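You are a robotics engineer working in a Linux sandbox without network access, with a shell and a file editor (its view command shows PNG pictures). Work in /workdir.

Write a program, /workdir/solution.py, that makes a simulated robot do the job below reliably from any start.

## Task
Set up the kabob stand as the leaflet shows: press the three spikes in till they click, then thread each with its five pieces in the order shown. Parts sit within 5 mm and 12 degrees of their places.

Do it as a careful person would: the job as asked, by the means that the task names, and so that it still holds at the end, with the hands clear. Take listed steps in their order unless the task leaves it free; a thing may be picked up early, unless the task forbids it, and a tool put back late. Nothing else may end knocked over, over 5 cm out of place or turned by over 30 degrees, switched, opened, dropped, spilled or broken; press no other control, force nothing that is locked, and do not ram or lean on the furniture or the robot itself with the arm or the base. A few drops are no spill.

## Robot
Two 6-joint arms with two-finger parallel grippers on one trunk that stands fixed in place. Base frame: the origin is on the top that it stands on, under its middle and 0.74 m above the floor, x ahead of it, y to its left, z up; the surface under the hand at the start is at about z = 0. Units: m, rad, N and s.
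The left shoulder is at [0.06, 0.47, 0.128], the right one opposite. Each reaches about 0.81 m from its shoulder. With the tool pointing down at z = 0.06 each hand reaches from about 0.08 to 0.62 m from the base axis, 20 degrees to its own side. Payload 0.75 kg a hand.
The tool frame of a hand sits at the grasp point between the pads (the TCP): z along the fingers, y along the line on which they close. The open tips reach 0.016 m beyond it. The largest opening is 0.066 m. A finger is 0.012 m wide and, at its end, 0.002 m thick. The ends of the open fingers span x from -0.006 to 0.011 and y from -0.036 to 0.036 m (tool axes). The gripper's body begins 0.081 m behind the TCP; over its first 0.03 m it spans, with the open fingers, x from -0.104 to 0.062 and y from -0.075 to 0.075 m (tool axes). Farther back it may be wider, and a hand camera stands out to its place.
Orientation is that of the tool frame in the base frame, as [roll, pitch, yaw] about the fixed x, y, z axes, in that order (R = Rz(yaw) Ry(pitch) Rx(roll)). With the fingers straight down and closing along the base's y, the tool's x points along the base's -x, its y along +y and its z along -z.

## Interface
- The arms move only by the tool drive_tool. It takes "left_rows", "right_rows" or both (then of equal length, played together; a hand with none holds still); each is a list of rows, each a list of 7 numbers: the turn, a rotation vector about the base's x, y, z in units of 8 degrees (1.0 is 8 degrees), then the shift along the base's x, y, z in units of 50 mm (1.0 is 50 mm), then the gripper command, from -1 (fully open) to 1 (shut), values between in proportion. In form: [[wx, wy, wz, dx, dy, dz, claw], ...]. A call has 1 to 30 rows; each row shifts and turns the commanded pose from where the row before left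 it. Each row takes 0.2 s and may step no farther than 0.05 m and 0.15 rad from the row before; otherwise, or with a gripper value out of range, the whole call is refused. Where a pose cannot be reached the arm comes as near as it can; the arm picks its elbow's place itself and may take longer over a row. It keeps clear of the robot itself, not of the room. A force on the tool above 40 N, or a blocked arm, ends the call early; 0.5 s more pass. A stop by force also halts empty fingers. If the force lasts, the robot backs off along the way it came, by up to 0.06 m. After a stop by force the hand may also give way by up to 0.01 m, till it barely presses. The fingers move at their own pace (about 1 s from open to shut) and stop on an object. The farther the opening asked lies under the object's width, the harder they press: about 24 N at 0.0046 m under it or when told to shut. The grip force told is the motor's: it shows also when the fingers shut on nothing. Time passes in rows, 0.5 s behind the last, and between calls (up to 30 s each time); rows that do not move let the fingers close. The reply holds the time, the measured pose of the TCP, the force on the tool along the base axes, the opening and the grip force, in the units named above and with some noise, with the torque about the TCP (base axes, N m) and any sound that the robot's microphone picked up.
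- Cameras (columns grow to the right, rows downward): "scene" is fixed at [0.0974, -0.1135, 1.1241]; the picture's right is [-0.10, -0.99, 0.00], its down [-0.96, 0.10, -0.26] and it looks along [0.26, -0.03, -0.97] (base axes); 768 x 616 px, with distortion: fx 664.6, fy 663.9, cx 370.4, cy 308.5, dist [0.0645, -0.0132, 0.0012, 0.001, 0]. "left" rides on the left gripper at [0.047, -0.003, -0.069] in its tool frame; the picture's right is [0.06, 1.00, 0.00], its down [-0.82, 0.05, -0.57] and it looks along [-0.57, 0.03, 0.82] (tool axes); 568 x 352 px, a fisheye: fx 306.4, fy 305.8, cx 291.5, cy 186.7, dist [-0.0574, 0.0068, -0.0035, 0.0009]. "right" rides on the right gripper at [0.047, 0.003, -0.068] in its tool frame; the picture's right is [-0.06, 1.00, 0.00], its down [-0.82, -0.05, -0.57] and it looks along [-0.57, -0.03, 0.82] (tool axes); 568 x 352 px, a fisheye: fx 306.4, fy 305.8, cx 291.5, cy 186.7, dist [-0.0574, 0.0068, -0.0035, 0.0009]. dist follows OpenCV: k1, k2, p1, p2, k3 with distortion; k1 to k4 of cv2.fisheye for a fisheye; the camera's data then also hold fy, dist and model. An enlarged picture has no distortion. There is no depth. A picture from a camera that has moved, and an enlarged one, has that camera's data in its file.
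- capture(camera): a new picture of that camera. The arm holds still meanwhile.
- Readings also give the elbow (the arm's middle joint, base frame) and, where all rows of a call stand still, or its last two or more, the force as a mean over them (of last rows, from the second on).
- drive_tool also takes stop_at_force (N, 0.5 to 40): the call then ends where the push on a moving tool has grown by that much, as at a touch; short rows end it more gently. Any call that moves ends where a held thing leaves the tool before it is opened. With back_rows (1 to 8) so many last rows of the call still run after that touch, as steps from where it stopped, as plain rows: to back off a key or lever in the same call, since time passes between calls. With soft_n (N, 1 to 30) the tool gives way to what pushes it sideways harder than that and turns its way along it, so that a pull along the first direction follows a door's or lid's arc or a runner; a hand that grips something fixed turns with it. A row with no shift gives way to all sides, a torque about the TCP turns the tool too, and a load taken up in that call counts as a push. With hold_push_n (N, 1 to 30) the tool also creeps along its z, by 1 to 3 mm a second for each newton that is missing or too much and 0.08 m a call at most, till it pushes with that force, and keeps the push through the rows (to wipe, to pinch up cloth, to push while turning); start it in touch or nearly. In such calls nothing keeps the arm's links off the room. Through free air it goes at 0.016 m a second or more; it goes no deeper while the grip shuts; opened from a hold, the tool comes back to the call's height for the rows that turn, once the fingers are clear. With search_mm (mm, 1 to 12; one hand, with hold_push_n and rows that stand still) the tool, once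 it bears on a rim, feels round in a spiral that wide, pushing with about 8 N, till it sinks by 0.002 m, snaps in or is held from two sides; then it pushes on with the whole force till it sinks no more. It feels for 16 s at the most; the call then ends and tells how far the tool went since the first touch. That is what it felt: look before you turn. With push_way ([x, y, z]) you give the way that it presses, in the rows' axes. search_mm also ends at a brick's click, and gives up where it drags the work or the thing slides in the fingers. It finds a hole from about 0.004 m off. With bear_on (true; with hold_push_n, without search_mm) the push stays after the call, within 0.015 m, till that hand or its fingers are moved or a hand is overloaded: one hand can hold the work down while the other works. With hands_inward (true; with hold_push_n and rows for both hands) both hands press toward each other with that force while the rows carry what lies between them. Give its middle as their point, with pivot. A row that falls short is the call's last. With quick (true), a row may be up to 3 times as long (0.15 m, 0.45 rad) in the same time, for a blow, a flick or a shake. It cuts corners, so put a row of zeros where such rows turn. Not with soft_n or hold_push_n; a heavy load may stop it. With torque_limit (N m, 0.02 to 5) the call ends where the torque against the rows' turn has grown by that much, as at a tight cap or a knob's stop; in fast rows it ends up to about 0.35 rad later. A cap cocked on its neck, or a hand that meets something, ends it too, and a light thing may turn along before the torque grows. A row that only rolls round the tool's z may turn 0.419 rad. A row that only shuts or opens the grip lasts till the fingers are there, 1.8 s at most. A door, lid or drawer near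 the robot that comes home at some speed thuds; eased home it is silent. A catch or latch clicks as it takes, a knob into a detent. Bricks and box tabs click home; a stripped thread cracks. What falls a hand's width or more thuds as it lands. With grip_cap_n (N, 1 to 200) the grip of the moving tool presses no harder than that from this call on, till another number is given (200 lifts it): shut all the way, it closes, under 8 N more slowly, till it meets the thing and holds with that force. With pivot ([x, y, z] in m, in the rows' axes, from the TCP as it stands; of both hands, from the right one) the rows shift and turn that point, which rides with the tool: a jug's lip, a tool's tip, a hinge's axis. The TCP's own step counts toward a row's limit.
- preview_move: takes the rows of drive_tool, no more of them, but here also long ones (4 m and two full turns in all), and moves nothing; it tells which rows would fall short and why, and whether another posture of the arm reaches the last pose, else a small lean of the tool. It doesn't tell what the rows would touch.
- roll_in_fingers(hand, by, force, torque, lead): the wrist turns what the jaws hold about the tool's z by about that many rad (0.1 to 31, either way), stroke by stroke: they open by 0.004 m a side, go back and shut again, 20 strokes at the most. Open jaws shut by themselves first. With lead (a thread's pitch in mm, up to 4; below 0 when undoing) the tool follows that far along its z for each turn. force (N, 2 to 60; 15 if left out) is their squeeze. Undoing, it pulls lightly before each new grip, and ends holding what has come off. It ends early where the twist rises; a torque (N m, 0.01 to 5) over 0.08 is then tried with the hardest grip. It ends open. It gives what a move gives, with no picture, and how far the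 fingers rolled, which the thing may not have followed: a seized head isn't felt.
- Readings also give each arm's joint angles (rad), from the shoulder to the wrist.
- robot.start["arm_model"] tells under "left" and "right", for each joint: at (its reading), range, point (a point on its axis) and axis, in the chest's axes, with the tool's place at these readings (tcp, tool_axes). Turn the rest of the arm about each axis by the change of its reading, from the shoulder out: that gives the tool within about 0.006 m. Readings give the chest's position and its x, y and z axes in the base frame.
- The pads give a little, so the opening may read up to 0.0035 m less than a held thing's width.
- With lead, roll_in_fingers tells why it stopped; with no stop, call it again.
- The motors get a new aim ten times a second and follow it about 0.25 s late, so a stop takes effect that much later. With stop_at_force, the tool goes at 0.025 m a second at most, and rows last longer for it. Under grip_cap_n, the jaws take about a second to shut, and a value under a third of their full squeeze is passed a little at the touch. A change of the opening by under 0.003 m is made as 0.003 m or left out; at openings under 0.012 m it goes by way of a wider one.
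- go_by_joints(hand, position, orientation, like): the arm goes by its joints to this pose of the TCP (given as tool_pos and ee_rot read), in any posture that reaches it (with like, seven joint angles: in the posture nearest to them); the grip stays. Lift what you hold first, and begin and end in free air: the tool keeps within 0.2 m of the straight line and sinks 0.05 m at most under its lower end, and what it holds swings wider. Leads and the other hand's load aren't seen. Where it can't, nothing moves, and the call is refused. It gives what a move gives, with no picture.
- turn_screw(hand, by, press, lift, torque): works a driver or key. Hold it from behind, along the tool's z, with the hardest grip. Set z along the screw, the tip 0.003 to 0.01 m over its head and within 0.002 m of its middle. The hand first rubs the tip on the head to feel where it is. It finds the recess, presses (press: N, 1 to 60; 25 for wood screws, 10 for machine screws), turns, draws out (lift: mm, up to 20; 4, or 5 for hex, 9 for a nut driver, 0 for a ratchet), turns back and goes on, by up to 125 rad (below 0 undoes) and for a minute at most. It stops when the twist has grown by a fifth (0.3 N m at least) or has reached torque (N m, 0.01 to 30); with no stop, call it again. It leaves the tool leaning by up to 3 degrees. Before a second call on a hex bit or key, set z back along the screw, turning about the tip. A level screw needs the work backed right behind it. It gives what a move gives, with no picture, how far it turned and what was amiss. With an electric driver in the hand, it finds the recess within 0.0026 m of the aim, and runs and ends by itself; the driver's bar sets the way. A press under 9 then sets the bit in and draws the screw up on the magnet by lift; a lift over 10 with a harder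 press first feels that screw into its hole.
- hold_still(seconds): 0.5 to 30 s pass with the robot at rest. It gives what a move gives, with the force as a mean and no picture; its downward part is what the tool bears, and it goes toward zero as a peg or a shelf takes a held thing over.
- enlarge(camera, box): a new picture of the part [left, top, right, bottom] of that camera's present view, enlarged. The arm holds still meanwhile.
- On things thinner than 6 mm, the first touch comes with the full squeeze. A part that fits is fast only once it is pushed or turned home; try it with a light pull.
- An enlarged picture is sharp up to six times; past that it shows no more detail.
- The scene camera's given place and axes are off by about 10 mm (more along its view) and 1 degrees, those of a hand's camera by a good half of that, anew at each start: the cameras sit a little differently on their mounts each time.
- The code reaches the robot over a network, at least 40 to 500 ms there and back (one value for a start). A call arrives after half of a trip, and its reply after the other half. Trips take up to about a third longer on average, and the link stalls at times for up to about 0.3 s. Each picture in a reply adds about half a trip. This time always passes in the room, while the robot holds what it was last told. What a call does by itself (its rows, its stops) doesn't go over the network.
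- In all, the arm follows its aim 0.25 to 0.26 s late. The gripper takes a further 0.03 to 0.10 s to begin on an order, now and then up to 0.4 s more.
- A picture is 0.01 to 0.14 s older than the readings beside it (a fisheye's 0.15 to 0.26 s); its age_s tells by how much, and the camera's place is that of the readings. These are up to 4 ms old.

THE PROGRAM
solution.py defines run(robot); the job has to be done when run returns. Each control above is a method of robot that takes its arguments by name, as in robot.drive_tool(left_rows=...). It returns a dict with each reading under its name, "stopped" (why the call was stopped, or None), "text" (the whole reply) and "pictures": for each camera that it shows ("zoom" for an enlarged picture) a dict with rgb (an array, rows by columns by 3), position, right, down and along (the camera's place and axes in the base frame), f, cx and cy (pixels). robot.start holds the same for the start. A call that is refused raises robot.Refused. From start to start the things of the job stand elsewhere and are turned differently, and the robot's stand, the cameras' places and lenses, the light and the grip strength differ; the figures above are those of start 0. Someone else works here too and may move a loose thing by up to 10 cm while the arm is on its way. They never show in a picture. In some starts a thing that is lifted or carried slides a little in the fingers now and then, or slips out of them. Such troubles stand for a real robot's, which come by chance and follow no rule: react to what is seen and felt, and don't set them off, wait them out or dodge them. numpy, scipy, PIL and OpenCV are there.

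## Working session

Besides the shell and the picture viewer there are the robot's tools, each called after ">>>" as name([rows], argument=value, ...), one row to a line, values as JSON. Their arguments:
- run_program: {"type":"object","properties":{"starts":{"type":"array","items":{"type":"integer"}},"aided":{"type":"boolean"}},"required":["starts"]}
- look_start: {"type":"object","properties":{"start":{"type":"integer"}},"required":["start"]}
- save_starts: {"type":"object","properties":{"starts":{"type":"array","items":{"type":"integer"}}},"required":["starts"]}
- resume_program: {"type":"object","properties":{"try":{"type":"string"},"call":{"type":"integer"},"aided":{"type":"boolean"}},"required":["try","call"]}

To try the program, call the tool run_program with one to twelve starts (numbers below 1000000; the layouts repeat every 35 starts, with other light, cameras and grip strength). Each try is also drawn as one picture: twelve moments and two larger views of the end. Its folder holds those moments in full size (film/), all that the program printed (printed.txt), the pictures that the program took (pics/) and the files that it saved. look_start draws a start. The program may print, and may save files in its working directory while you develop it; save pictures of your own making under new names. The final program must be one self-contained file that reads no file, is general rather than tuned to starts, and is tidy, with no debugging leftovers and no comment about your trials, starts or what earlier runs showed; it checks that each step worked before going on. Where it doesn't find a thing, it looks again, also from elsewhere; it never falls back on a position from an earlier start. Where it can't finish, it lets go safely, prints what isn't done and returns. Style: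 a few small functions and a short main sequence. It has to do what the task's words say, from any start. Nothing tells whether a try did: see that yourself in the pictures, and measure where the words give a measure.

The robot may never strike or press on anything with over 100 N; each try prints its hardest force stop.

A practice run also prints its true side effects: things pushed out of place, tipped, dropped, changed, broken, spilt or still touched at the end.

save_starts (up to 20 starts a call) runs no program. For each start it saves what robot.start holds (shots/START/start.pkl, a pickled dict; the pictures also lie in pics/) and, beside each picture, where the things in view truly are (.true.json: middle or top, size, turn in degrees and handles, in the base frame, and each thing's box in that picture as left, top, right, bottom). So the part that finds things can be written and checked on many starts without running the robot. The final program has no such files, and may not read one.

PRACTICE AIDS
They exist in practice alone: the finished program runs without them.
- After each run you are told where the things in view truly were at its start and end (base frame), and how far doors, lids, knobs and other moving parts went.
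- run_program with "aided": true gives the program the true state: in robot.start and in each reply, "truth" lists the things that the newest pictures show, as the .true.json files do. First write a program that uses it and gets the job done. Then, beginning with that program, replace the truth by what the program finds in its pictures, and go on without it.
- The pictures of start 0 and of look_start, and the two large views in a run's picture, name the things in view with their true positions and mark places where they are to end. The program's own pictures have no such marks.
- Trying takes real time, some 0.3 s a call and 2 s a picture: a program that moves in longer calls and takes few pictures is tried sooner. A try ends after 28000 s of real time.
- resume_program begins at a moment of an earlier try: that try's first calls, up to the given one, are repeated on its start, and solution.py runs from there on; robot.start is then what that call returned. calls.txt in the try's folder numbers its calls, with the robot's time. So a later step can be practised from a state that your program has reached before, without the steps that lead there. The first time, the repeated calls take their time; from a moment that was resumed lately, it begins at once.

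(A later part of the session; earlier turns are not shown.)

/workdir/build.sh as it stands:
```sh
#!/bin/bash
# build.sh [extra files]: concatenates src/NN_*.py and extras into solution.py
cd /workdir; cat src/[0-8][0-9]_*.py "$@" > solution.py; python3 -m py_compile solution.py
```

```bash
cd /workdir && cat src/60_steps.py src/70_job.py src/90_main.py
```

```text
# ---------------------------------------------------------------- looking closely

def righted(T, slack):
    """The same lie with the axis pointing up, and just upright if it is within the slack (rad) of that."""
    T = T @ pose(R=turn([np.pi * (T[2, 2] < 0), 0, 0]))
    return pose(T[:3, 3], turn(bearing(T[:3, 0]) * UP)) if T[2, 2] > np.cos(slack) else T


def refit(arm, view, kind, T):
    """The pose, near the expected one, of a thing at the fingers. Shade hides colours there, so edges alone count."""
    if kind == "spike":
        return fit_spike(view, T)
    found = []
    for x, z, pitch in sorted(product((0, -0.008, 0.008), (0, -0.008, 0.008), (0, -0.4, 0.4)), key=np.count_nonzero):
        start = nudged(T, np.r_[arm.tool[:3, :3] @ [x, 0, z], arm.tool[:3, 1] * pitch])
        found.append(fit(lambda T: piece_edges(view, kind, T), start, np.repeat((0.006, 0.15), 3), (0.006, 0.004, 0.002, 0.001)))
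        if found[0][1] > (0.6 if kind == "meatball" else 0.8):
            break
    return max(found, key=lambda f: f[1] - 0.1 * norm(turn_between(T, f[0])))


def inspect_piece(table, arm, piece):
    """Look at a piece from nearby; gives it anew, with just where and how it lies."""
    turn_to(table.arms, arm).opening = OPEN
    kind, near, seen = piece.kind, piece.place, None
    for swing, back in ((0, 0.11), (0.4, 0.22), (-0.4, 0.22)):
        arm.face(near, swing, back)
        note_pieces(table, [arm.look(near, 0.14)], 0.2)
        piece = min((p for p in table.pieces if p.kind == kind), key=lambda p: norm(p.place - near) - 0.05 * p.score)
        if norm(piece.place - near) > 0.15:
            continue
        view = table.hide_stacks(arm.look(piece.place, 0.055))
        T, agreement = pose_of_piece(view, kind, piece.place)
        turned, darkness = turn_to_hole(view, kind, T) if kind in BALLS else (T, 1)
        dbg('  inspect', arm.name, kind, T[:3, 3].round(3), turned[:3, 2].round(2), round(agreement, 2), round(darkness, 2))
        if agreement > 0.6:
            seen, near, piece.axis_known = piece, T[:3, 3], darkness > 0.25
            piece.T = righted(turned if piece.axis_known else T, 0.25 if kind in BALLS else 0.12)
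            piece.score, piece.seen_by, piece.view = 4.0, arm, view
            view.hide(piece.cloud)
            if piece.axis_known:
                break
    if seen not in table.pieces:
        raise Trouble(f"a {kind} is not where it was seen")
    seen.score = 1.0
    return seen


def inspect_spike(table, arm, spike):
    turn_to(table.arms, arm).opening = OPEN
    for swing in (0, 0.3, -0.3):
        arm.face(spike.place, swing, 0.22)
        T, agreement = fit_spike(arm.look([spike.place, spike.place + 0.1 * UP], 0.04), spike.T, 0.02)
        dbg('  inspect spike', arm.name, (T[:3, 3] - spike.place).round(4), T[:3, 2].round(3), round(agreement, 2))
        if agreement > 0.6:
            spike.T, spike.seen_by = righted(T, 0.15), arm
            return
    raise Trouble("a spike is not where it was seen")


def holds(arm, kind):
    """Whether the fingers are shut as far apart as that kind of thing is wide."""
    sizes = 2 * (BODY[kind].max(0) if kind in BODY else np.array([SHAFT_R]))
    return arm.opening == 0 and 0.5 * sizes.min() < arm.width < sizes.max() + 0.003


def see_in_hand(arm, kind, H, also=()):
    """Measure where a thing sits in the hand; also gives the picture, which takes in some other points."""
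    view = arm.look([*at(arm.tool @ H, CLOUD[kind][:60:3]), *also], 0.022)
    T, agreement = refit(arm, view, kind, arm.tool @ H)
    x = inv(arm.tool) @ T
    dbg('  in hand', ((x - H)[:3, 3] * 1000).round(1), np.degrees(turn_between(H, x)).round(1), round(agreement, 2), arm.width)
    if agreement < 0.35 or not holds(arm, kind):
        raise Trouble(f"the {kind} has left its place in the hand")
    view.hide(at(T, CLOUD[kind]))
    return inv(arm.tool) @ T, view


def is_seated(table, arm, index, kind):
    """Whether a piece of this kind is seen to lie on top of a spike's stack."""
    seat = table.seat(index, len(table.stacks[index]) - 1)
    for swing in (0, 0.3, -0.3):
        arm.face(seat[:3, 3], swing, 0.2)
        view = arm.look(seat[:3, 3], 0.04)
        T, agreement = best_fit(view, kind, [moved(seat, d) for d in np.r_[np.eye(3), -np.eye(3)] * 0.003], spread=(0.004, 0.1))
        dbg('  seated', ((T - seat)[:3, 3] * 1000).round(1), np.degrees(turn_between(seat, T)).round(1), round(agreement, 2))
        if agreement > 0.55 and norm((T - seat)[:3, 3]) < 0.01:
            return True
    return False


# ---------------------------------------------------------------- handling

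FOOD_GRIP, FULL_GRIP, PRESS_LIMIT = 3.5, 200.0, 32.0


def come_over(arm, kind, T, height):
    """Come from above to a height over a pose; a spike's length is passed on the way."""
    arm.travel(moved(T, UP * (SPIKE_LENGTH + 0.01 if kind == "spike" else 0.06)), 0.005)
    if not arm.lower(moved(T, UP * height), 0.04):
        raise Trouble(f"the {arm.name} hand's way down is blocked")


def lift(arm, top):
    """Draw the hand straight up to a height, gently at first."""
    T, step = arm.tool, 0.015
    for _ in range(12):
        if arm.tool[2, 3] > top - 0.015:
            return
        arm.drive([moved(T, UP * (min(arm.tool[2, 3] + step, top) - T[2, 3]))], 0.02)
        step = min(2 * step, 0.05)


def take(table, thing, plan):
    """Grip a thing and lift it; gives its pose in the hand."""
    arm, kind, spike = plan.arm, thing.kind, thing.kind == "spike"
    arm.opening = opening_for(kind)
    come_over(arm, kind, plan.tool, 0.025 if spike else 0.04)
    T, agreement = refit(arm, arm.look(thing.cloud[::5], 0.02), kind, thing.T)
    shift = T[:3, 3] - thing.place
    dbg('  pregrasp', (shift * 1000).round(1), round(agreement, 2))
    if agreement < 0.5 or norm(shift) > 0.015:
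        raise Trouble(f"the {kind} has moved")
    G, thing.T = moved(plan.tool, shift), moved(plan.frame if plan.direct else thing.T, shift)
    arm.settle(moved(G, UP * (arm.tool - G)[2, 3]), 0.0015)
    if not arm.lower(G, 0.013) and arm.tool[2, 3] > G[2, 3] + 0.004:
        table.fixtures = np.r_[table.fixtures, at(arm.tool, FINGER_TIP + np.outer([-1, 1], [0, arm.opening / 2 + 0.002, 0]))]
        raise Trouble(f"the fingers met something beside the {kind}")
    arm.grip(0, FULL_GRIP if spike else FOOD_GRIP)
    dbg('  grip', ((arm.tool - G)[:3, 3] * 1000).round(1), arm.width, arm.reply[arm.name + '_grip_force'])
    if not holds(arm, kind):
        raise Trouble(f"the fingers did not close on the {kind}")
    H = inv(arm.tool) @ thing.T
    H[1, 3] = 0
    lift(arm, G[2, 3] + 0.065)
    return see_in_hand(arm, kind, H)[0]


def let_go(arm, kind):
    """Open the hand and draw it clear."""
    arm.grip(opening_for(kind))
    lift(arm, TRAVEL_Z - 0.02)


def set_down(arm, kind, T):
    come_over(arm, kind, T, 0.03)
    arm.lower(T, 0.01)
    let_go(arm, kind)


def stand_spike(table, arm, spike, H, index):
    """Stand the held spike in a socket."""
    put = plan_put(table, arm, spike, headings("spike", table.seat(index, -1)), inv(H))
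    if not put:
        raise Trouble("the spike cannot be brought to its socket")
    seat, rim = put[2], (SOCKET_Z - SEATED_Z) * UP
    come_over(arm, "spike", put[1], 0.03)
    for _ in range(3):
        H, view = see_in_hand(arm, "spike", H, [seat[:3, 3], seat[:3, 3] + 0.12 * UP])
        view.free[3:-3, 3:-3] = 1
        socket, share = max((fit_socket(view, seat[:3, 3] + rim + d) for d in lattice((0.01, 0.01, 0), 0.005)), key=lambda f: f[1])
        dbg('  socket', ((socket - socket_row(table.pan)[index]) * 1000).round(1), round(share, 2))
        if share < 0.6:
            raise Trouble("the socket is not where it was")
        seat = pose(socket - rim, seat[:3, :3])
        arm.settle(moved(seat @ inv(H), 0.024 * UP), 0.0007)
        if arm.lower(moved(seat @ inv(H), 0.005 * UP), 0.008):
            return
        lift(arm, (seat @ inv(H))[2, 3] + 0.04)
    raise Trouble("the spike does not enter its socket")


def press_home(arm):
    """Press the held spike down until it clicks, giving way to what pushes the hand sideways."""
    R = arm.tool[:3, :3]
    for _ in range(25):
        if arm.clicked or arm.force[2] > PRESS_LIMIT:
            break
        if arm.drive([pose(arm.tool[:3, 3] + arm.force * [2e-4, 2e-4, 0] - 0.004 * UP, R)], 0.005, rest=1):
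            break
    dbg('  pressed', arm.clicked, arm.force, arm.tool[:3, 3].round(4))
    arm.unload()
    if not arm.clicked:
        raise Trouble("the spike did not click")


def aim_at_tip(arm, kind, H, over, spike):
    """Measure the spike's tip, from two places, and the held piece; gives the tip's offset and the piece's pose in the hand."""
    tip, views = at(spike, SPIKE_LENGTH * UP), []
    arm.travel(max((over @ inv(H) @ pose([0, aside, 0]) for aside in (-0.035, 0.035)), key=arm.leeway), 0.006)
    for _ in range(2):
        H, view = see_in_hand(arm, kind, H, [tip - 0.045 * UP])
        views.append(view)
        arm.settle(over @ inv(H), 0.002)
    shift, agreement = fit_tip(views, spike)
    dbg('  tip', (shift * 1000).round(1), round(agreement, 2))
    if agreement < 0.6:
        raise Trouble("the spike is not where it was")
    return shift, H


def thread(table, arm, piece, H, index):
    """Bring the held piece down over a spike and let it go there."""
    kind, spike = piece.kind, table.seat(index, -1)
    seats = headings(kind, table.seat(index, len(table.stacks[index]) - 1))
    for _ in range(3):
        put = plan_put(table, arm, piece, seats, inv(H))
        if not put:
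            raise Trouble(f"the {kind} cannot be brought to its spike")
        bottom = put[1] @ H
        over = pose(at(spike, (SPIKE_LENGTH + half_height(kind) + 0.033) * UP), bottom[:3, :3])
        shift, H = aim_at_tip(arm, kind, H, over, spike)
        over, bottom = moved(over, shift) @ inv(H), moved(bottom, shift) @ inv(H)
        dbg('  thread', arm.name, np.degrees(angles_of(over)).round(), 'drop', round((bottom @ H - put[2])[2, 3] - shift[2], 3))
        arm.settle(over, 0.0008)
        arm.lower(moved(over, -0.024 * UP), 0.013)
        if arm.lower(moved(over, -0.055 * UP), 0.008):
            before, H = H, see_in_hand(arm, kind, H)[0]
            if norm((H - before)[:3, 3]) < 0.004 and norm(turn_between(before, H)) < 0.25:
                lowest = next(z for z in np.arange(0, 0.2, 0.005)
                              if z > 0.06 or room(arm, moved(bottom, z * UP), opening_for(kind), table.obstacles(piece) + shift) > 0.002)
                arm.lower(moved(bottom, lowest * UP), 0.025)
                return let_go(arm, kind)
        lift(arm, over[2, 3])
    raise Trouble(f"the {kind} does not go onto its spike")


# ---------------------------------------------------------------- the job

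def give_back(arm, kind, plan):
    """After a mishap: return what the hand still holds to where it was taken, and draw clear."""
    if holds(arm, kind):
        lift(arm, TRAVEL_Z)
        set_down(arm, kind, plan.tool)
    else:
        let_go(arm, kind)


def add_spike(table, index):
    for _ in range(8):
        if table.stacks[index]:
            return
        plan, spike, goal = plan_spike(table, index)
        if spike.seen_by is not plan.arm:
            inspect_spike(table, plan.arm, spike)
            continue
        arm = turn_to(table.arms, plan.arm)
        dbg('SPIKE', index, goal, arm.name, np.degrees(angles_of(plan.tool)).round())
        try:
            H, arm.clicked = take(table, spike, plan), False
            stand_spike(table, arm, spike, H, goal)
            if goal == index:
                press_home(arm)
        except Trouble:
            give_back(arm, "spike", plan)
            raise
        spike.T, spike.seen_by = table.seat(goal, -1), None
        if arm.clicked:
            table.spikes.remove(spike)
            table.stacks[goal].append("spike")
        let_go(arm, "spike")
    raise Trouble("a spike does not get to its socket")


def choose_piece(table, index, kind, puts):
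    """A closely seen piece for a spike, and the plan to take it. Pieces go to the spikes in their order across the table."""
    rank = sum(kind not in stack for stack in table.stacks[:index])
    places = sorted((p.place for p in table.pieces if p.kind == kind), key=lambda place: place[1])
    for k in sorted(range(len(places)), key=lambda k: abs(k - rank)):
        piece = min((p for p in table.pieces if p.kind == kind), key=lambda p: norm(p.place - places[k]))
        for _ in range(4):
            plan = plan_piece(table, piece, puts)
            arm = plan.arm if plan else piece.seen_by or min(table.arms, key=lambda a: norm(a.shoulder - piece.place))
            if piece.seen_by is arm:
                break
            piece = inspect_piece(table, arm, piece)
        if plan and piece.seen_by is plan.arm:
            return piece, plan
    raise Trouble(f"no {kind} is seen that can be taken")


def add_piece(table, index):
    layer = len(table.stacks[index]) - 1
    kind = LAYERS[index][layer]
    puts = plan_puts(table, Thing(kind, pose()), table.seat(index, layer))
    for _ in range(4):
        piece, plan = choose_piece(table, index, kind, puts)
        arm = turn_to(table.arms, plan.arm)
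        dbg('PIECE', layer, index, kind, arm.name, np.degrees(angles_of(plan.tool)).round(), 'direct' if plan.direct else 'relay')
        spot = None if plan.direct else plan_set_down(table, piece, plan, puts)
        try:
            H = take(table, piece, plan)
            if plan.direct:
                thread(table, arm, piece, H, index)
            else:
                set_down(arm, kind, spot)
                piece.T, piece.seen_by, piece.view = spot @ H, None, None
                continue
        except Trouble as trouble:
            print(trouble)
            give_back(arm, kind, plan)
        if not is_seated(table, arm, index, kind):
            break
        table.pieces.remove(piece)
        return table.stacks[index].append(kind)
    raise Trouble(f"the {kind} is not on its spike")


def persist(table, step, index):
    """Do a step; after each failure look over the whole table again, from other places."""
    for shift in (0.0, 0.2, -0.1, 0.3, 0.1):
        try:
            return step(table, index)
        except Trouble as trouble:
            print(f"{trouble}; looking again")
            table.pieces = []
            note_pieces(table, look_round(table.arms, shift))
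    step(table, index)


def find_pan(robot, arms, attempt):
    """Find the pan and calibrate both arms on its sockets."""
    turn_to(arms, None)
    views = look_round(arms, 0.1 * attempt) if attempt % 2 else [scene_view(robot)]
    row, _ = find_row(views, np.array([0.4, 0, SOCKET_Z]), 0.45, socket_score, SOCKET_GAP, 0.004)
    pan, spread = row_pose(row), [0.015, 0.015, 0.03]
    for arm in sorted(arms, key=lambda arm: abs(arm.shoulder[1] - pan[1])):
        pan, spread = calibrate(turn_to(arms, arm), pan, spread), [0.001, 0.001, 0.003]
    return pan


def explore(robot, arms):
    """Learn where everything is."""
    for attempt in range(4):
        try:
            table = Table(arms, find_pan(robot, arms, attempt))
            views = look_round(arms, 0.1 * attempt)
            note_fixtures(table, views)
            note_pieces(table, views)
            table.spots = bare_spots(views)
            return table
        except Trouble as trouble:
            print(f"{trouble}; looking again")
    raise Trouble("the pan and the spikes were not found")


def build(table):
    rack = np.mean([spike.place for spike in table.spikes], 0)
    for index in np.argsort(-norm(socket_row(table.pan) - rack, axis=1)):
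        persist(table, add_spike, index)
    for _, index in product(OUTER, range(3)):
        persist(table, add_piece, index)


def run(robot):
    arms, table = (Arm(robot, "left"), Arm(robot, "right")), None
    try:
        table = explore(robot, arms)
        build(table)
        print("done: three spikes clicked in, five pieces seen seated on each")
    except (Trouble, robot.Refused) as trouble:
        print(f"stopped: {trouble}")
        for name, layers, stack in zip(("right", "middle", "left"), LAYERS, table.stacks if table else [[]] * 3):
            print(f"not done at the {name} socket:", ", ".join(("spike", *layers)[len(stack):]) or "nothing")
    for arm in arms:
        try:
            arm.park()
        except (Trouble, robot.Refused) as trouble:
            print(f"the {arm.name} arm is not parked: {trouble}")
```

```bash
cd /workdir && wc runs/026_start5/log.txt runs/026_start5/drives.txt && cat mk.sh && cat dev/full.py && ls runs/026_start5 | head -20
```

```text
   186   1731   9317 runs/026_start5/log.txt
   943  23432 133853 runs/026_start5/drives.txt
  1129  25163 143170 total
#!/bin/bash
# full program with logging
cd /workdir; python3 - <<'P'
s=open('dev/restore.py').read()
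a=s.index('def run(robot):');b=s.index('_take=Arm.take')
open('/tmp/dev_all.py','w').write(s[:a]+s[b:]+open('dev/full.py').read()+s[a:b])
P
./build.sh src/90_main.py /tmp/dev_all.py "$@"
_run=run
import traceback,sys,time
_explore=explore
TABLE=[None]
def explore(robot,arms):
    TABLE[0]=_explore(robot,arms);return TABLE[0]
OUT=open('log.txt','w')
def dbg(*a): print(*a,file=OUT,flush=True)
_print=print
def print(*a,**k):
    _print(*a,**k)
    if 'file' not in k: _print('>>',*a,file=OUT,flush=True)
def main(robot):
    np.set_printoptions(suppress=True,linewidth=200,precision=4)
    try: _run(robot)
    finally:
        if TABLE[0]: save(TABLE[0])
calls.txt
drives.txt
film
film.png
log.pkl
log.txt
pics
printed.txt
solution.py
views.pkl
```

```bash
cd /workdir && cat runs/026_start5/log.txt; cat dev/restore.py
```

```text
right 23 [-0.1  0.4 -0.4 -1.8  1.8 -1.1] [ 3.5  4.4 -1.5] [-0.5 -0.1  0.3] miss [0.18 0.41 0.56] [0.31 0.04 0.09 0.19] [ 0.3145 -0.0683  1.5275]
left 21 [ 1.3  0.5 -0.1 -2.  -2.5  0.1] [ 5.8  3.7 -9.3] [-0.3  0.1  0.1] miss [0.28 0.4  0.85] [0.09 0.08 0.1  0.06] [ 0.315  -0.0682  1.5251]
  inspect spike left [ 0.0021 -0.0005 -0.0018] [0.018 0.007 1.   ] 0.91
  inspect spike left [ 0.0014 -0.0007 -0.0011] [0.019 0.004 1.   ] 0.93
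  inspect spike left [ 0.0023 -0.0004 -0.0001] [0.02  0.002 1.   ] 0.96
SPIKE 0 0 left [-10.  46.   0.]
  pregrasp [ 2.5 -1.3  0.4] 0.87
  grip [-1.4 -0.2 -0.3] 0.0048 33.1
  in hand [-0.2  0.8 -0.2] [ 0.5 -0.2 -0.5] 0.76 0.0048
  in hand [ 0.5  0.8 -0.4] [-0.1  0.   0.1] 0.78 0.0048
  socket [-0.5  1.   1.2] 1.0
  pressed True [-3.   8.8 19.3] [ 0.3088 -0.1449  0.0509]
SPIKE 1 1 left [-20.  46.   0.]
  pregrasp [0.8 2.1 0.1] 0.91
>> the fingers met something beside the spike; looking again
SPIKE 1 1 left [-20.  46.  -0.]
  pregrasp [0.6 1.3 0.6] 0.92
  grip [-1.3 -0.6 -0.7] 0.0048 33.3
  in hand [-0.3  0.8 -1. ] [ 0.4 -0.1 -0.4] 0.78 0.0048
  in hand [ 0.7  0.8 -0.5] [-0.2 -0.3  0.2] 0.78 0.0048
  socket [0.1 1.  1.8] 1.0
  pressed True [-3.1  6.4 19.2] [ 0.313  -0.0664  0.0502]
SPIKE 2 2 left [40. 46.  0.]
  pregrasp [-4.3  1.4  0.9] 0.92
  grip [-1.  -0.6 -1.1] 0.0048 32.5
  in hand [-0.2 -0.2 -0.5] [ 0.2  0.1 -0.2] 0.81 0.0048
  in hand [-0.2  2.1 -0.3] [-0.   0.1  0. ] 0.88 0.0048
  socket [2.  0.5 1.2] 1.0
  pressed True [-4.7  8.6 18.6] [0.3174 0.0145 0.0623]
  inspect right zucchini [ 0.256 -0.352  0.011] [0.02 0.02 1.  ] 0.92 1
PIECE 0 0 zucchini right [65. 34.  0.] direct
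>> the right hand's way down is blocked
  seated [ 7.7 -0.5  3.1] [ 0.9 -2.1  0.2] 0.01
  seated [-1.1 -1.4  2.2] [ 0.6 -3.  -0.2] 0.01
  seated [-0.4  2.8  3.4] [-6.5  2.4 -0.3] 0.0
>> the zucchini is not on its spike; looking again
  inspect right zucchini [ 0.256 -0.352  0.011] [0.02 0.02 1.  ] 0.91 1
PIECE 0 0 zucchini right [64. 34.  0.] direct
  pregrasp [0.6 0.  2.9] 1.0
  grip [ 0.7  1.  -1.1] 0.0414 3.1
  in hand [-0.5 -1.8  0.5] [0.1 0.3 0.4] 0.99 0.0414
  in hand [ 0.   0.1 -0.1] [-0.1  0.1  0.1] 1.0 0.0414
  in hand [-0.   0.2 -0.1] [ 0.3 -0.   0.3] 1.0 0.0414
  tip [ 0.5 -0.5  1.4] 0.99
  thread right [49. 35. -0.] drop 0.01
  in hand [0.2 0.2 0.7] [-0.  -0.1  0. ] 0.99 0.0414
  seated [ 0.2  2.6 -1.4] [-0.9  0.5 -0.5] 0.96
  inspect right onion [ 0.339 -0.388  0.011] [0.02 0.02 1.  ] 0.97 1
PIECE 0 1 onion right [-19.  40.   0.] direct
>> the right hand's way down is blocked
  seated [ 0.8 -1.6 -3.5] [ 1.6 -0.7  0. ] 0.09
  seated [4.1 2.8 1.5] [-0.8  5.   0.6] 0.04
  seated [-0.3  0.5 -2.1] [ 1.3 -0.2  0.1] 0.15
>> the onion is not on its spike; looking again
  inspect right onion [ 0.339 -0.388  0.009] [0.02 0.02 1.  ] 0.91 1
PIECE 0 1 onion right [59. 34. -0.] direct
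  pregrasp [0.2 0.9 2.2] 0.98
  grip [ 0.8 -0.4  0. ] 0.037 3.6
  in hand [-0.2 -1.9 -1.3] [-0.2 -0.   0.2] 0.95 0.037
  in hand [1.2 1.5 0.5] [ 0.3  1.  -0.1] 0.87 0.037
  in hand [-0.3 -0.1  0.2] [-0.2  0.1 -0.3] 0.97 0.037
  tip [-0.5 -1.4  0.9] 1.0
  thread right [-3. 36.  0.] drop 0.018
  in hand [-0.5 -0.1 -0.3] [-0.1 -2.1 -0. ] 0.94 0.0366
  seated [ 0.1  2.4 -1.6] [-0.8  0.7 -0.2] 0.97
  inspect right zucchini [ 0.442 -0.154  0.007] [0.02 0.02 1.  ] 0.97 1
PIECE 0 2 zucchini right [100.  34.   0.] direct
  pregrasp [-0.3  0.4  1.5] 0.99
  grip [ 1.1 -0.7  0. ] 0.0411 4.3
  in hand [-1.1 -2.3 -0.4] [0.  0.  0.2] 0.95 0.0411
  in hand [-1.1  1.9  0.7] [0.1 0.3 0.3] 0.98 0.0411
  in hand [ 0.4  0.3 -0.1] [0.2 0.1 0.2] 0.98 0.0411
  tip [ 1.2 -1.3  1. ] 1.0
  thread right [ 8. 35. -0.] drop 0.01
  in hand [ 0.  -0.1 -0.1] [-0.  -0.1  0.1] 1.0 0.0411
  seated [ 0.1  1.6 -0.6] [-1.3  0.4 -0.1] 0.97
  inspect right meatball [0.397 0.099 0.023] [0. 0. 1.] 0.93 0.46
PIECE 1 0 meatball right [100.  40.   0.] direct
  pregrasp [ 3.7  4.5 -6.4] 0.89
  grip [-0.3 -0.  -2.8] 0.0292 0.8
  in hand [-1.  -2.  -0.5] [ 1.   4.4 -1.2] 0.64 0.03
  in hand [0.1 0.7 1.8] [ 0.3 -2.2 -0.3] 0.72 0.03
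  in hand [-0.7 -0.2 -0.1] [ 0.1 -1.3 -0.2] 0.66 0.03
  tip [-0.1 -2.1  2.1] 0.98
  thread right [65. 41.  3.] drop 0.01
  in hand [ 1.5 -0.5 -0.1] [ -0.4 -21.9   0.3] 0.69 0.03
  in hand [-2.   0.8  0.1] [-0.   0.1 -0.2] 0.68 0.03
  in hand [-0.4 -0.9  0.7] [ 0.3 -0.3  0.1] 0.75 0.03
  tip [ 1.  -0.3  1. ] 0.98
  thread right [46. 19.  2.] drop 0.01
  in hand [-0.7  0.8 -0.3] [ 0.5  0.4 -0.1] 0.64 0.03
  seated [-0.1  1.4  1. ] [-0.1  0.  -0.4] 0.86
  inspect left paneer [0.544 0.239 0.008] [0.   0.02 1.  ] 0.97 1
PIECE 1 1 paneer left [-30.  11.   0.] relay
  pregrasp [ 0.7 -0.3  1.5] 1.0
  grip [-1.2 -2.8 -1.8] 0.0278 5.6
  in hand [-1.1  0.9  0.3] [-0.5 -1.3 -1.1] 0.9 0.0278
  inspect right paneer [0.205 0.199 0.024] [-0.01 -0.01  1.  ] 0.97 1
PIECE 1 1 paneer right [61. 40. -0.] direct
  pregrasp [ 1.3 -1.3  1.4] 0.97
  grip [-0.4  0.4 -0.5] 0.0281 3.7
  in hand [-0.6 -1.6 -0.6] [ 0.5 -1.2  0.1] 0.96 0.0281
  in hand [ 0.5  2.2 -0.2] [-0.3  0.3 -0.4] 0.91 0.0281
  in hand [ 3.2 -0.5  4. ] [-0.  15.6  1.3] 0.83 0.0281
  tip [-0.2 -1.3  1.4] 1.0
  thread right [-0. 55. -2.] drop 0.01
  in hand [-3.  -0.2  0.2] [ 0.3 -4.4 -0.8] 0.83 0.0281
  seated [-0.1 -0.4 -1.5] [ 1.1 -0.2  1.6] 0.94
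  inspect left meatball [0.137 0.336 0.006] [-0.82  0.44  0.37] 0.8 -0.0
  inspect left meatball [0.138 0.339 0.022] [-0.36 -0.71  0.61] 0.77 -0.0
  inspect left meatball [0.136 0.336 0.021] [-0.54 -0.73  0.41] 0.86 0.15
PIECE 1 2 meatball left [-70. -29.   0.] relay
  pregrasp [ 2.8 -1.2 -7.2] 0.78
  grip [ 0.4  0.8 -1.8] 0.03 10.7
  in hand [-0.   2.5 -1. ] [-0.5  1.9  0.4] 0.8 0.0303
  inspect left meatball [0.373 0.244 0.022] [0. 0. 1.] 0.71 0.87
PIECE 1 2 meatball left [-40.  30.  -0.] direct
  pregrasp [-1.2  1.6  5. ] 0.79
  grip [-0.8  0.5  0.1] 0.0333 9.8
  in hand [-3.5  0.8  3.9] [ -0.2 -23.2  -0.1] 0.74 0.0333
  in hand [ 1.6  0.7 -1.6] [-0.2 -0.4  0.3] 0.64 0.0333
  in hand [-1.   0.4  0.7] [-0.1 -0.4 -0.3] 0.65 0.0333
  tip [1.5 0.4 1.3] 0.99
  thread left [-63.   6.  -0.] drop 0.028
  in hand [ 4.5 -1.3  3.7] [ 0.4 -0.3 -0.1] 0.69 0.0281
  in hand [ 8.5  0.2 -7.1] [0.5 0.5 0.1] 0.66 0.0285
  in hand [ 0.3 -0.2 -1.3] [ 0.2 -0.   0.1] 0.71 0.0285
  tip [1.8 0.3 0.4] 0.92
  thread left [-63.   6.   1.] drop 0.028
  in hand [-0.7 -0.2 -4.2] [ 0.1 -0.  -0.3] 0.61 0.0281
>> the meatball cannot be brought to its spike
  seated [-1.4  5.3 -3.9] [ 0.1 -0.1 -0. ] 0.0
  seated [-4.2  2.9 -3.9] [ 0.4  0.1 -0. ] 0.0
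  seated [-1.8  5.9 -4.1] [-0.1 -0.1  0. ] 0.0
>> the meatball is not on its spike; looking again
  inspect left meatball [0.347 0.265 0.028] [ 0.54 -0.28  0.79] 0.75 -0.0
  inspect left meatball [0.348 0.264 0.027] [ 0.86 -0.51  0.05] 0.77 0.18
  inspect left meatball [0.347 0.265 0.029] [0.4  0.33 0.86] 0.79 0.0
PIECE 1 2 meatball left [-58.  11.   0.] relay
  pregrasp [ 1.7 -0.7 -0.9] 0.76
  grip [ 0.2  0.9 -1. ] 0.0318 3.4
  in hand [-0.3  1.6 -0.7] [-0.2  0.3  0.5] 0.65 0.0318
  inspect left meatball [0.121 0.124 0.023] [-0.07  1.    0.04] 0.88 0.15
  inspect left meatball [0.12  0.123 0.019] [-0.05  0.99  0.14] 0.88 0.6
PIECE 1 2 meatball left [ 90. -35.  -3.] direct
  pregrasp [ 0.6 -1.1 -4.2] 0.75
>> the fingers met something beside the meatball
  seated [-1.4  5.3 -3.7] [ 0.1 -0.  -0.1] 0.0
  seated [-4.2  2.8 -4.1] [ 0.2  0.1 -0. ] 0.0
  seated [-2.8  4.5 -4. ] [-0.4 -0.4  0.1] 0.0
>> the meatball is not on its spike; looking again
  inspect left meatball [0.121 0.122 0.02 ] [-0.07  1.    0.04] 0.88 0.12
  inspect left meatball [0.12  0.122 0.017] [-0.05  0.99  0.14] 0.89 0.56
PIECE 1 2 meatball left [107. -33.  20.] direct
>> the left hand's way down is blocked
  seated [-0.6  6.  -2.9] [ 0.1 -0.  -0. ] 0.0
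  seated [-3.6  3.3 -4.3] [0.2 0.1 0. ] 0.0
  seated [-2.1  4.7 -3.7] [-0.2 -0.2  0.1] 0.01
>> the meatball is not on its spike; looking again
  inspect left meatball [0.121 0.124 0.023] [0.01 1.   0.02] 0.87 0.23
  inspect left meatball [0.12  0.122 0.017] [-0.05  0.99  0.14] 0.9 0.58
PIECE 1 2 meatball left [107. -33.  20.] direct
>> the left hand's way down is blocked
  seated [-1.6  5.1 -3.7] [ 0.3  0.  -0.1] 0.0
  seated [ 0.8  3.1 -4.9] [-0.2  0.  -0. ] 0.0
  seated [-2.7  4.2 -3.8] [-0.3 -0.5  0.1] 0.01
>> the meatball is not on its spike; looking again
  inspect left meatball [0.121 0.123 0.022] [-0.07  1.    0.04] 0.88 0.13
  inspect left meatball [0.12  0.123 0.018] [-0.05  0.99  0.14] 0.92 0.58
PIECE 1 2 meatball left [107. -33.  20.] direct
>> the left hand's way down is blocked
  seated [-1.   5.2 -3.6] [0.2 0.1 0. ] 0.0
  seated [-3.4  3.  -4.2] [ 0.   0.2 -0.1] 0.0
  seated [-3.   3.4 -3.1] [-0.3 -0.4  0. ] 0.01
>> the meatball is not on its spike; looking again
  inspect left meatball [0.121 0.124 0.025] [-0.05 -1.    0.01] 0.89 0.19
  inspect left meatball [0.12  0.122 0.018] [-0.05  0.99  0.14] 0.92 0.58
PIECE 1 2 meatball left [107. -33.  20.] direct
>> the left hand's way down is blocked
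  seated [ 1.   4.9 -4.8] [-0.2 -0.1 -0. ] 0.0
  seated [-3.8  2.8 -3.9] [ 0.2 -0.  -0. ] 0.0
  seated [-2.5  4.5 -3.9] [-0.2 -0.4  0.1] 0.01
>> stopped: the meatball is not on its spike
>> not done at the right socket: onion, paneer, tomato
>> not done at the middle socket: tomato, zucchini, meatball
>> not done at the left socket: meatball, onion, paneer, tomato

VIEWS=[];TRUTH=[None];TAG=[""]
_enl=Arm.enlarge
def _enlarge(self,box):
    v=_enl(self,box)
    VIEWS.append(dict(arm=self.name,T=v.T,tool=self.tool,width=self.width,f=v.f,cx=v.middle[0],cy=v.middle[1],png=cv2.imencode('.png',np.uint8(v.rgb))[1],t=self.reply['t'],wood=np.median(self.woods[-5:],0),truth=TRUTH[0],tag=TAG[0]))
    v.index=len(VIEWS)-1
    return v
Arm.enlarge=_enlarge
def dump(): pickle.dump(VIEWS,open('views.pkl','wb'))
def restore(robot, folder):
    np.set_printoptions(suppress=True,linewidth=200,precision=4)
    log=pickle.load(open(f'/workdir/runs/{folder}/log.pkl','rb'))
    robot.start=log['start']
    arms=Arm(robot,'left'),Arm(robot,'right')
    r=robot.hold_still(seconds=.5)
    for a in arms:
        a.errors=log.get(a.name,a.errors);a.woods=log.get('woods',{}).get(a.name,a.woods);a.take(r);a.aim=a.told
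    return arms,log
def st(a,tag=''):
    r=a.reply
    dbg(tag,a.tool[:3,3].round(4),np.degrees(angles_of(a.tool)).round(1),'F',r[a.name+'_wrist_force'],'w',a.width,r[a.name+'_grip_force'],r['stopped'] or '',*[l for l in r['text'].split('\n') if not l.startswith(('left_','right_','t:','chest','left joints','right joints'))])
def run(robot):
    try: main(robot)
    finally: dump()
_take=Arm.take
LOG=open('drives.txt','w')
def _take2(self,reply):
    _take(self,reply)
    if hasattr(self,'aim'):
        print(round(reply['t'],1),self.name[0],(self.told[:3,3]*1000).round(1),'lead',((self.aim-self.told)[:3,3]*1000).round(1),np.degrees(turn_between(self.told,self.aim)).round(1),self.force,self.width,reply[self.name+'_joint angles'],reply['stopped'] or '',*[l for l in reply['text'].split('\n') if not l.startswith(('left','right','t:','chest'))],file=LOG,flush=True)
Arm.take=_take2
def save(table,name='table.pkl'):
    for t in table.pieces+table.spikes: t.view=None
    pickle.dump(dict(start=table.arms[0].robot.start,left=table.arms[0].errors,right=table.arms[1].errors,pan=table.pan,stacks=table.stacks,pieces=[(p.kind,p.T) for p in table.pieces],spikes=[p.T for p in table.spikes],spots=table.spots,woods={a.name:a.woods for a in table.arms},fixtures=table.fixtures),open('log.pkl','wb'))
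def restore_table(robot,folder):
    arms,log=restore(robot,folder);table=Table(arms,log['pan'])
    table.stacks,table.spots,table.fixtures=log['stacks'],log['spots'],log['fixtures']
    table.pieces=[Thing(*p) for p in log['pieces']];table.spikes=[Thing('spike',T) for T in log['spikes']]
    return table
```

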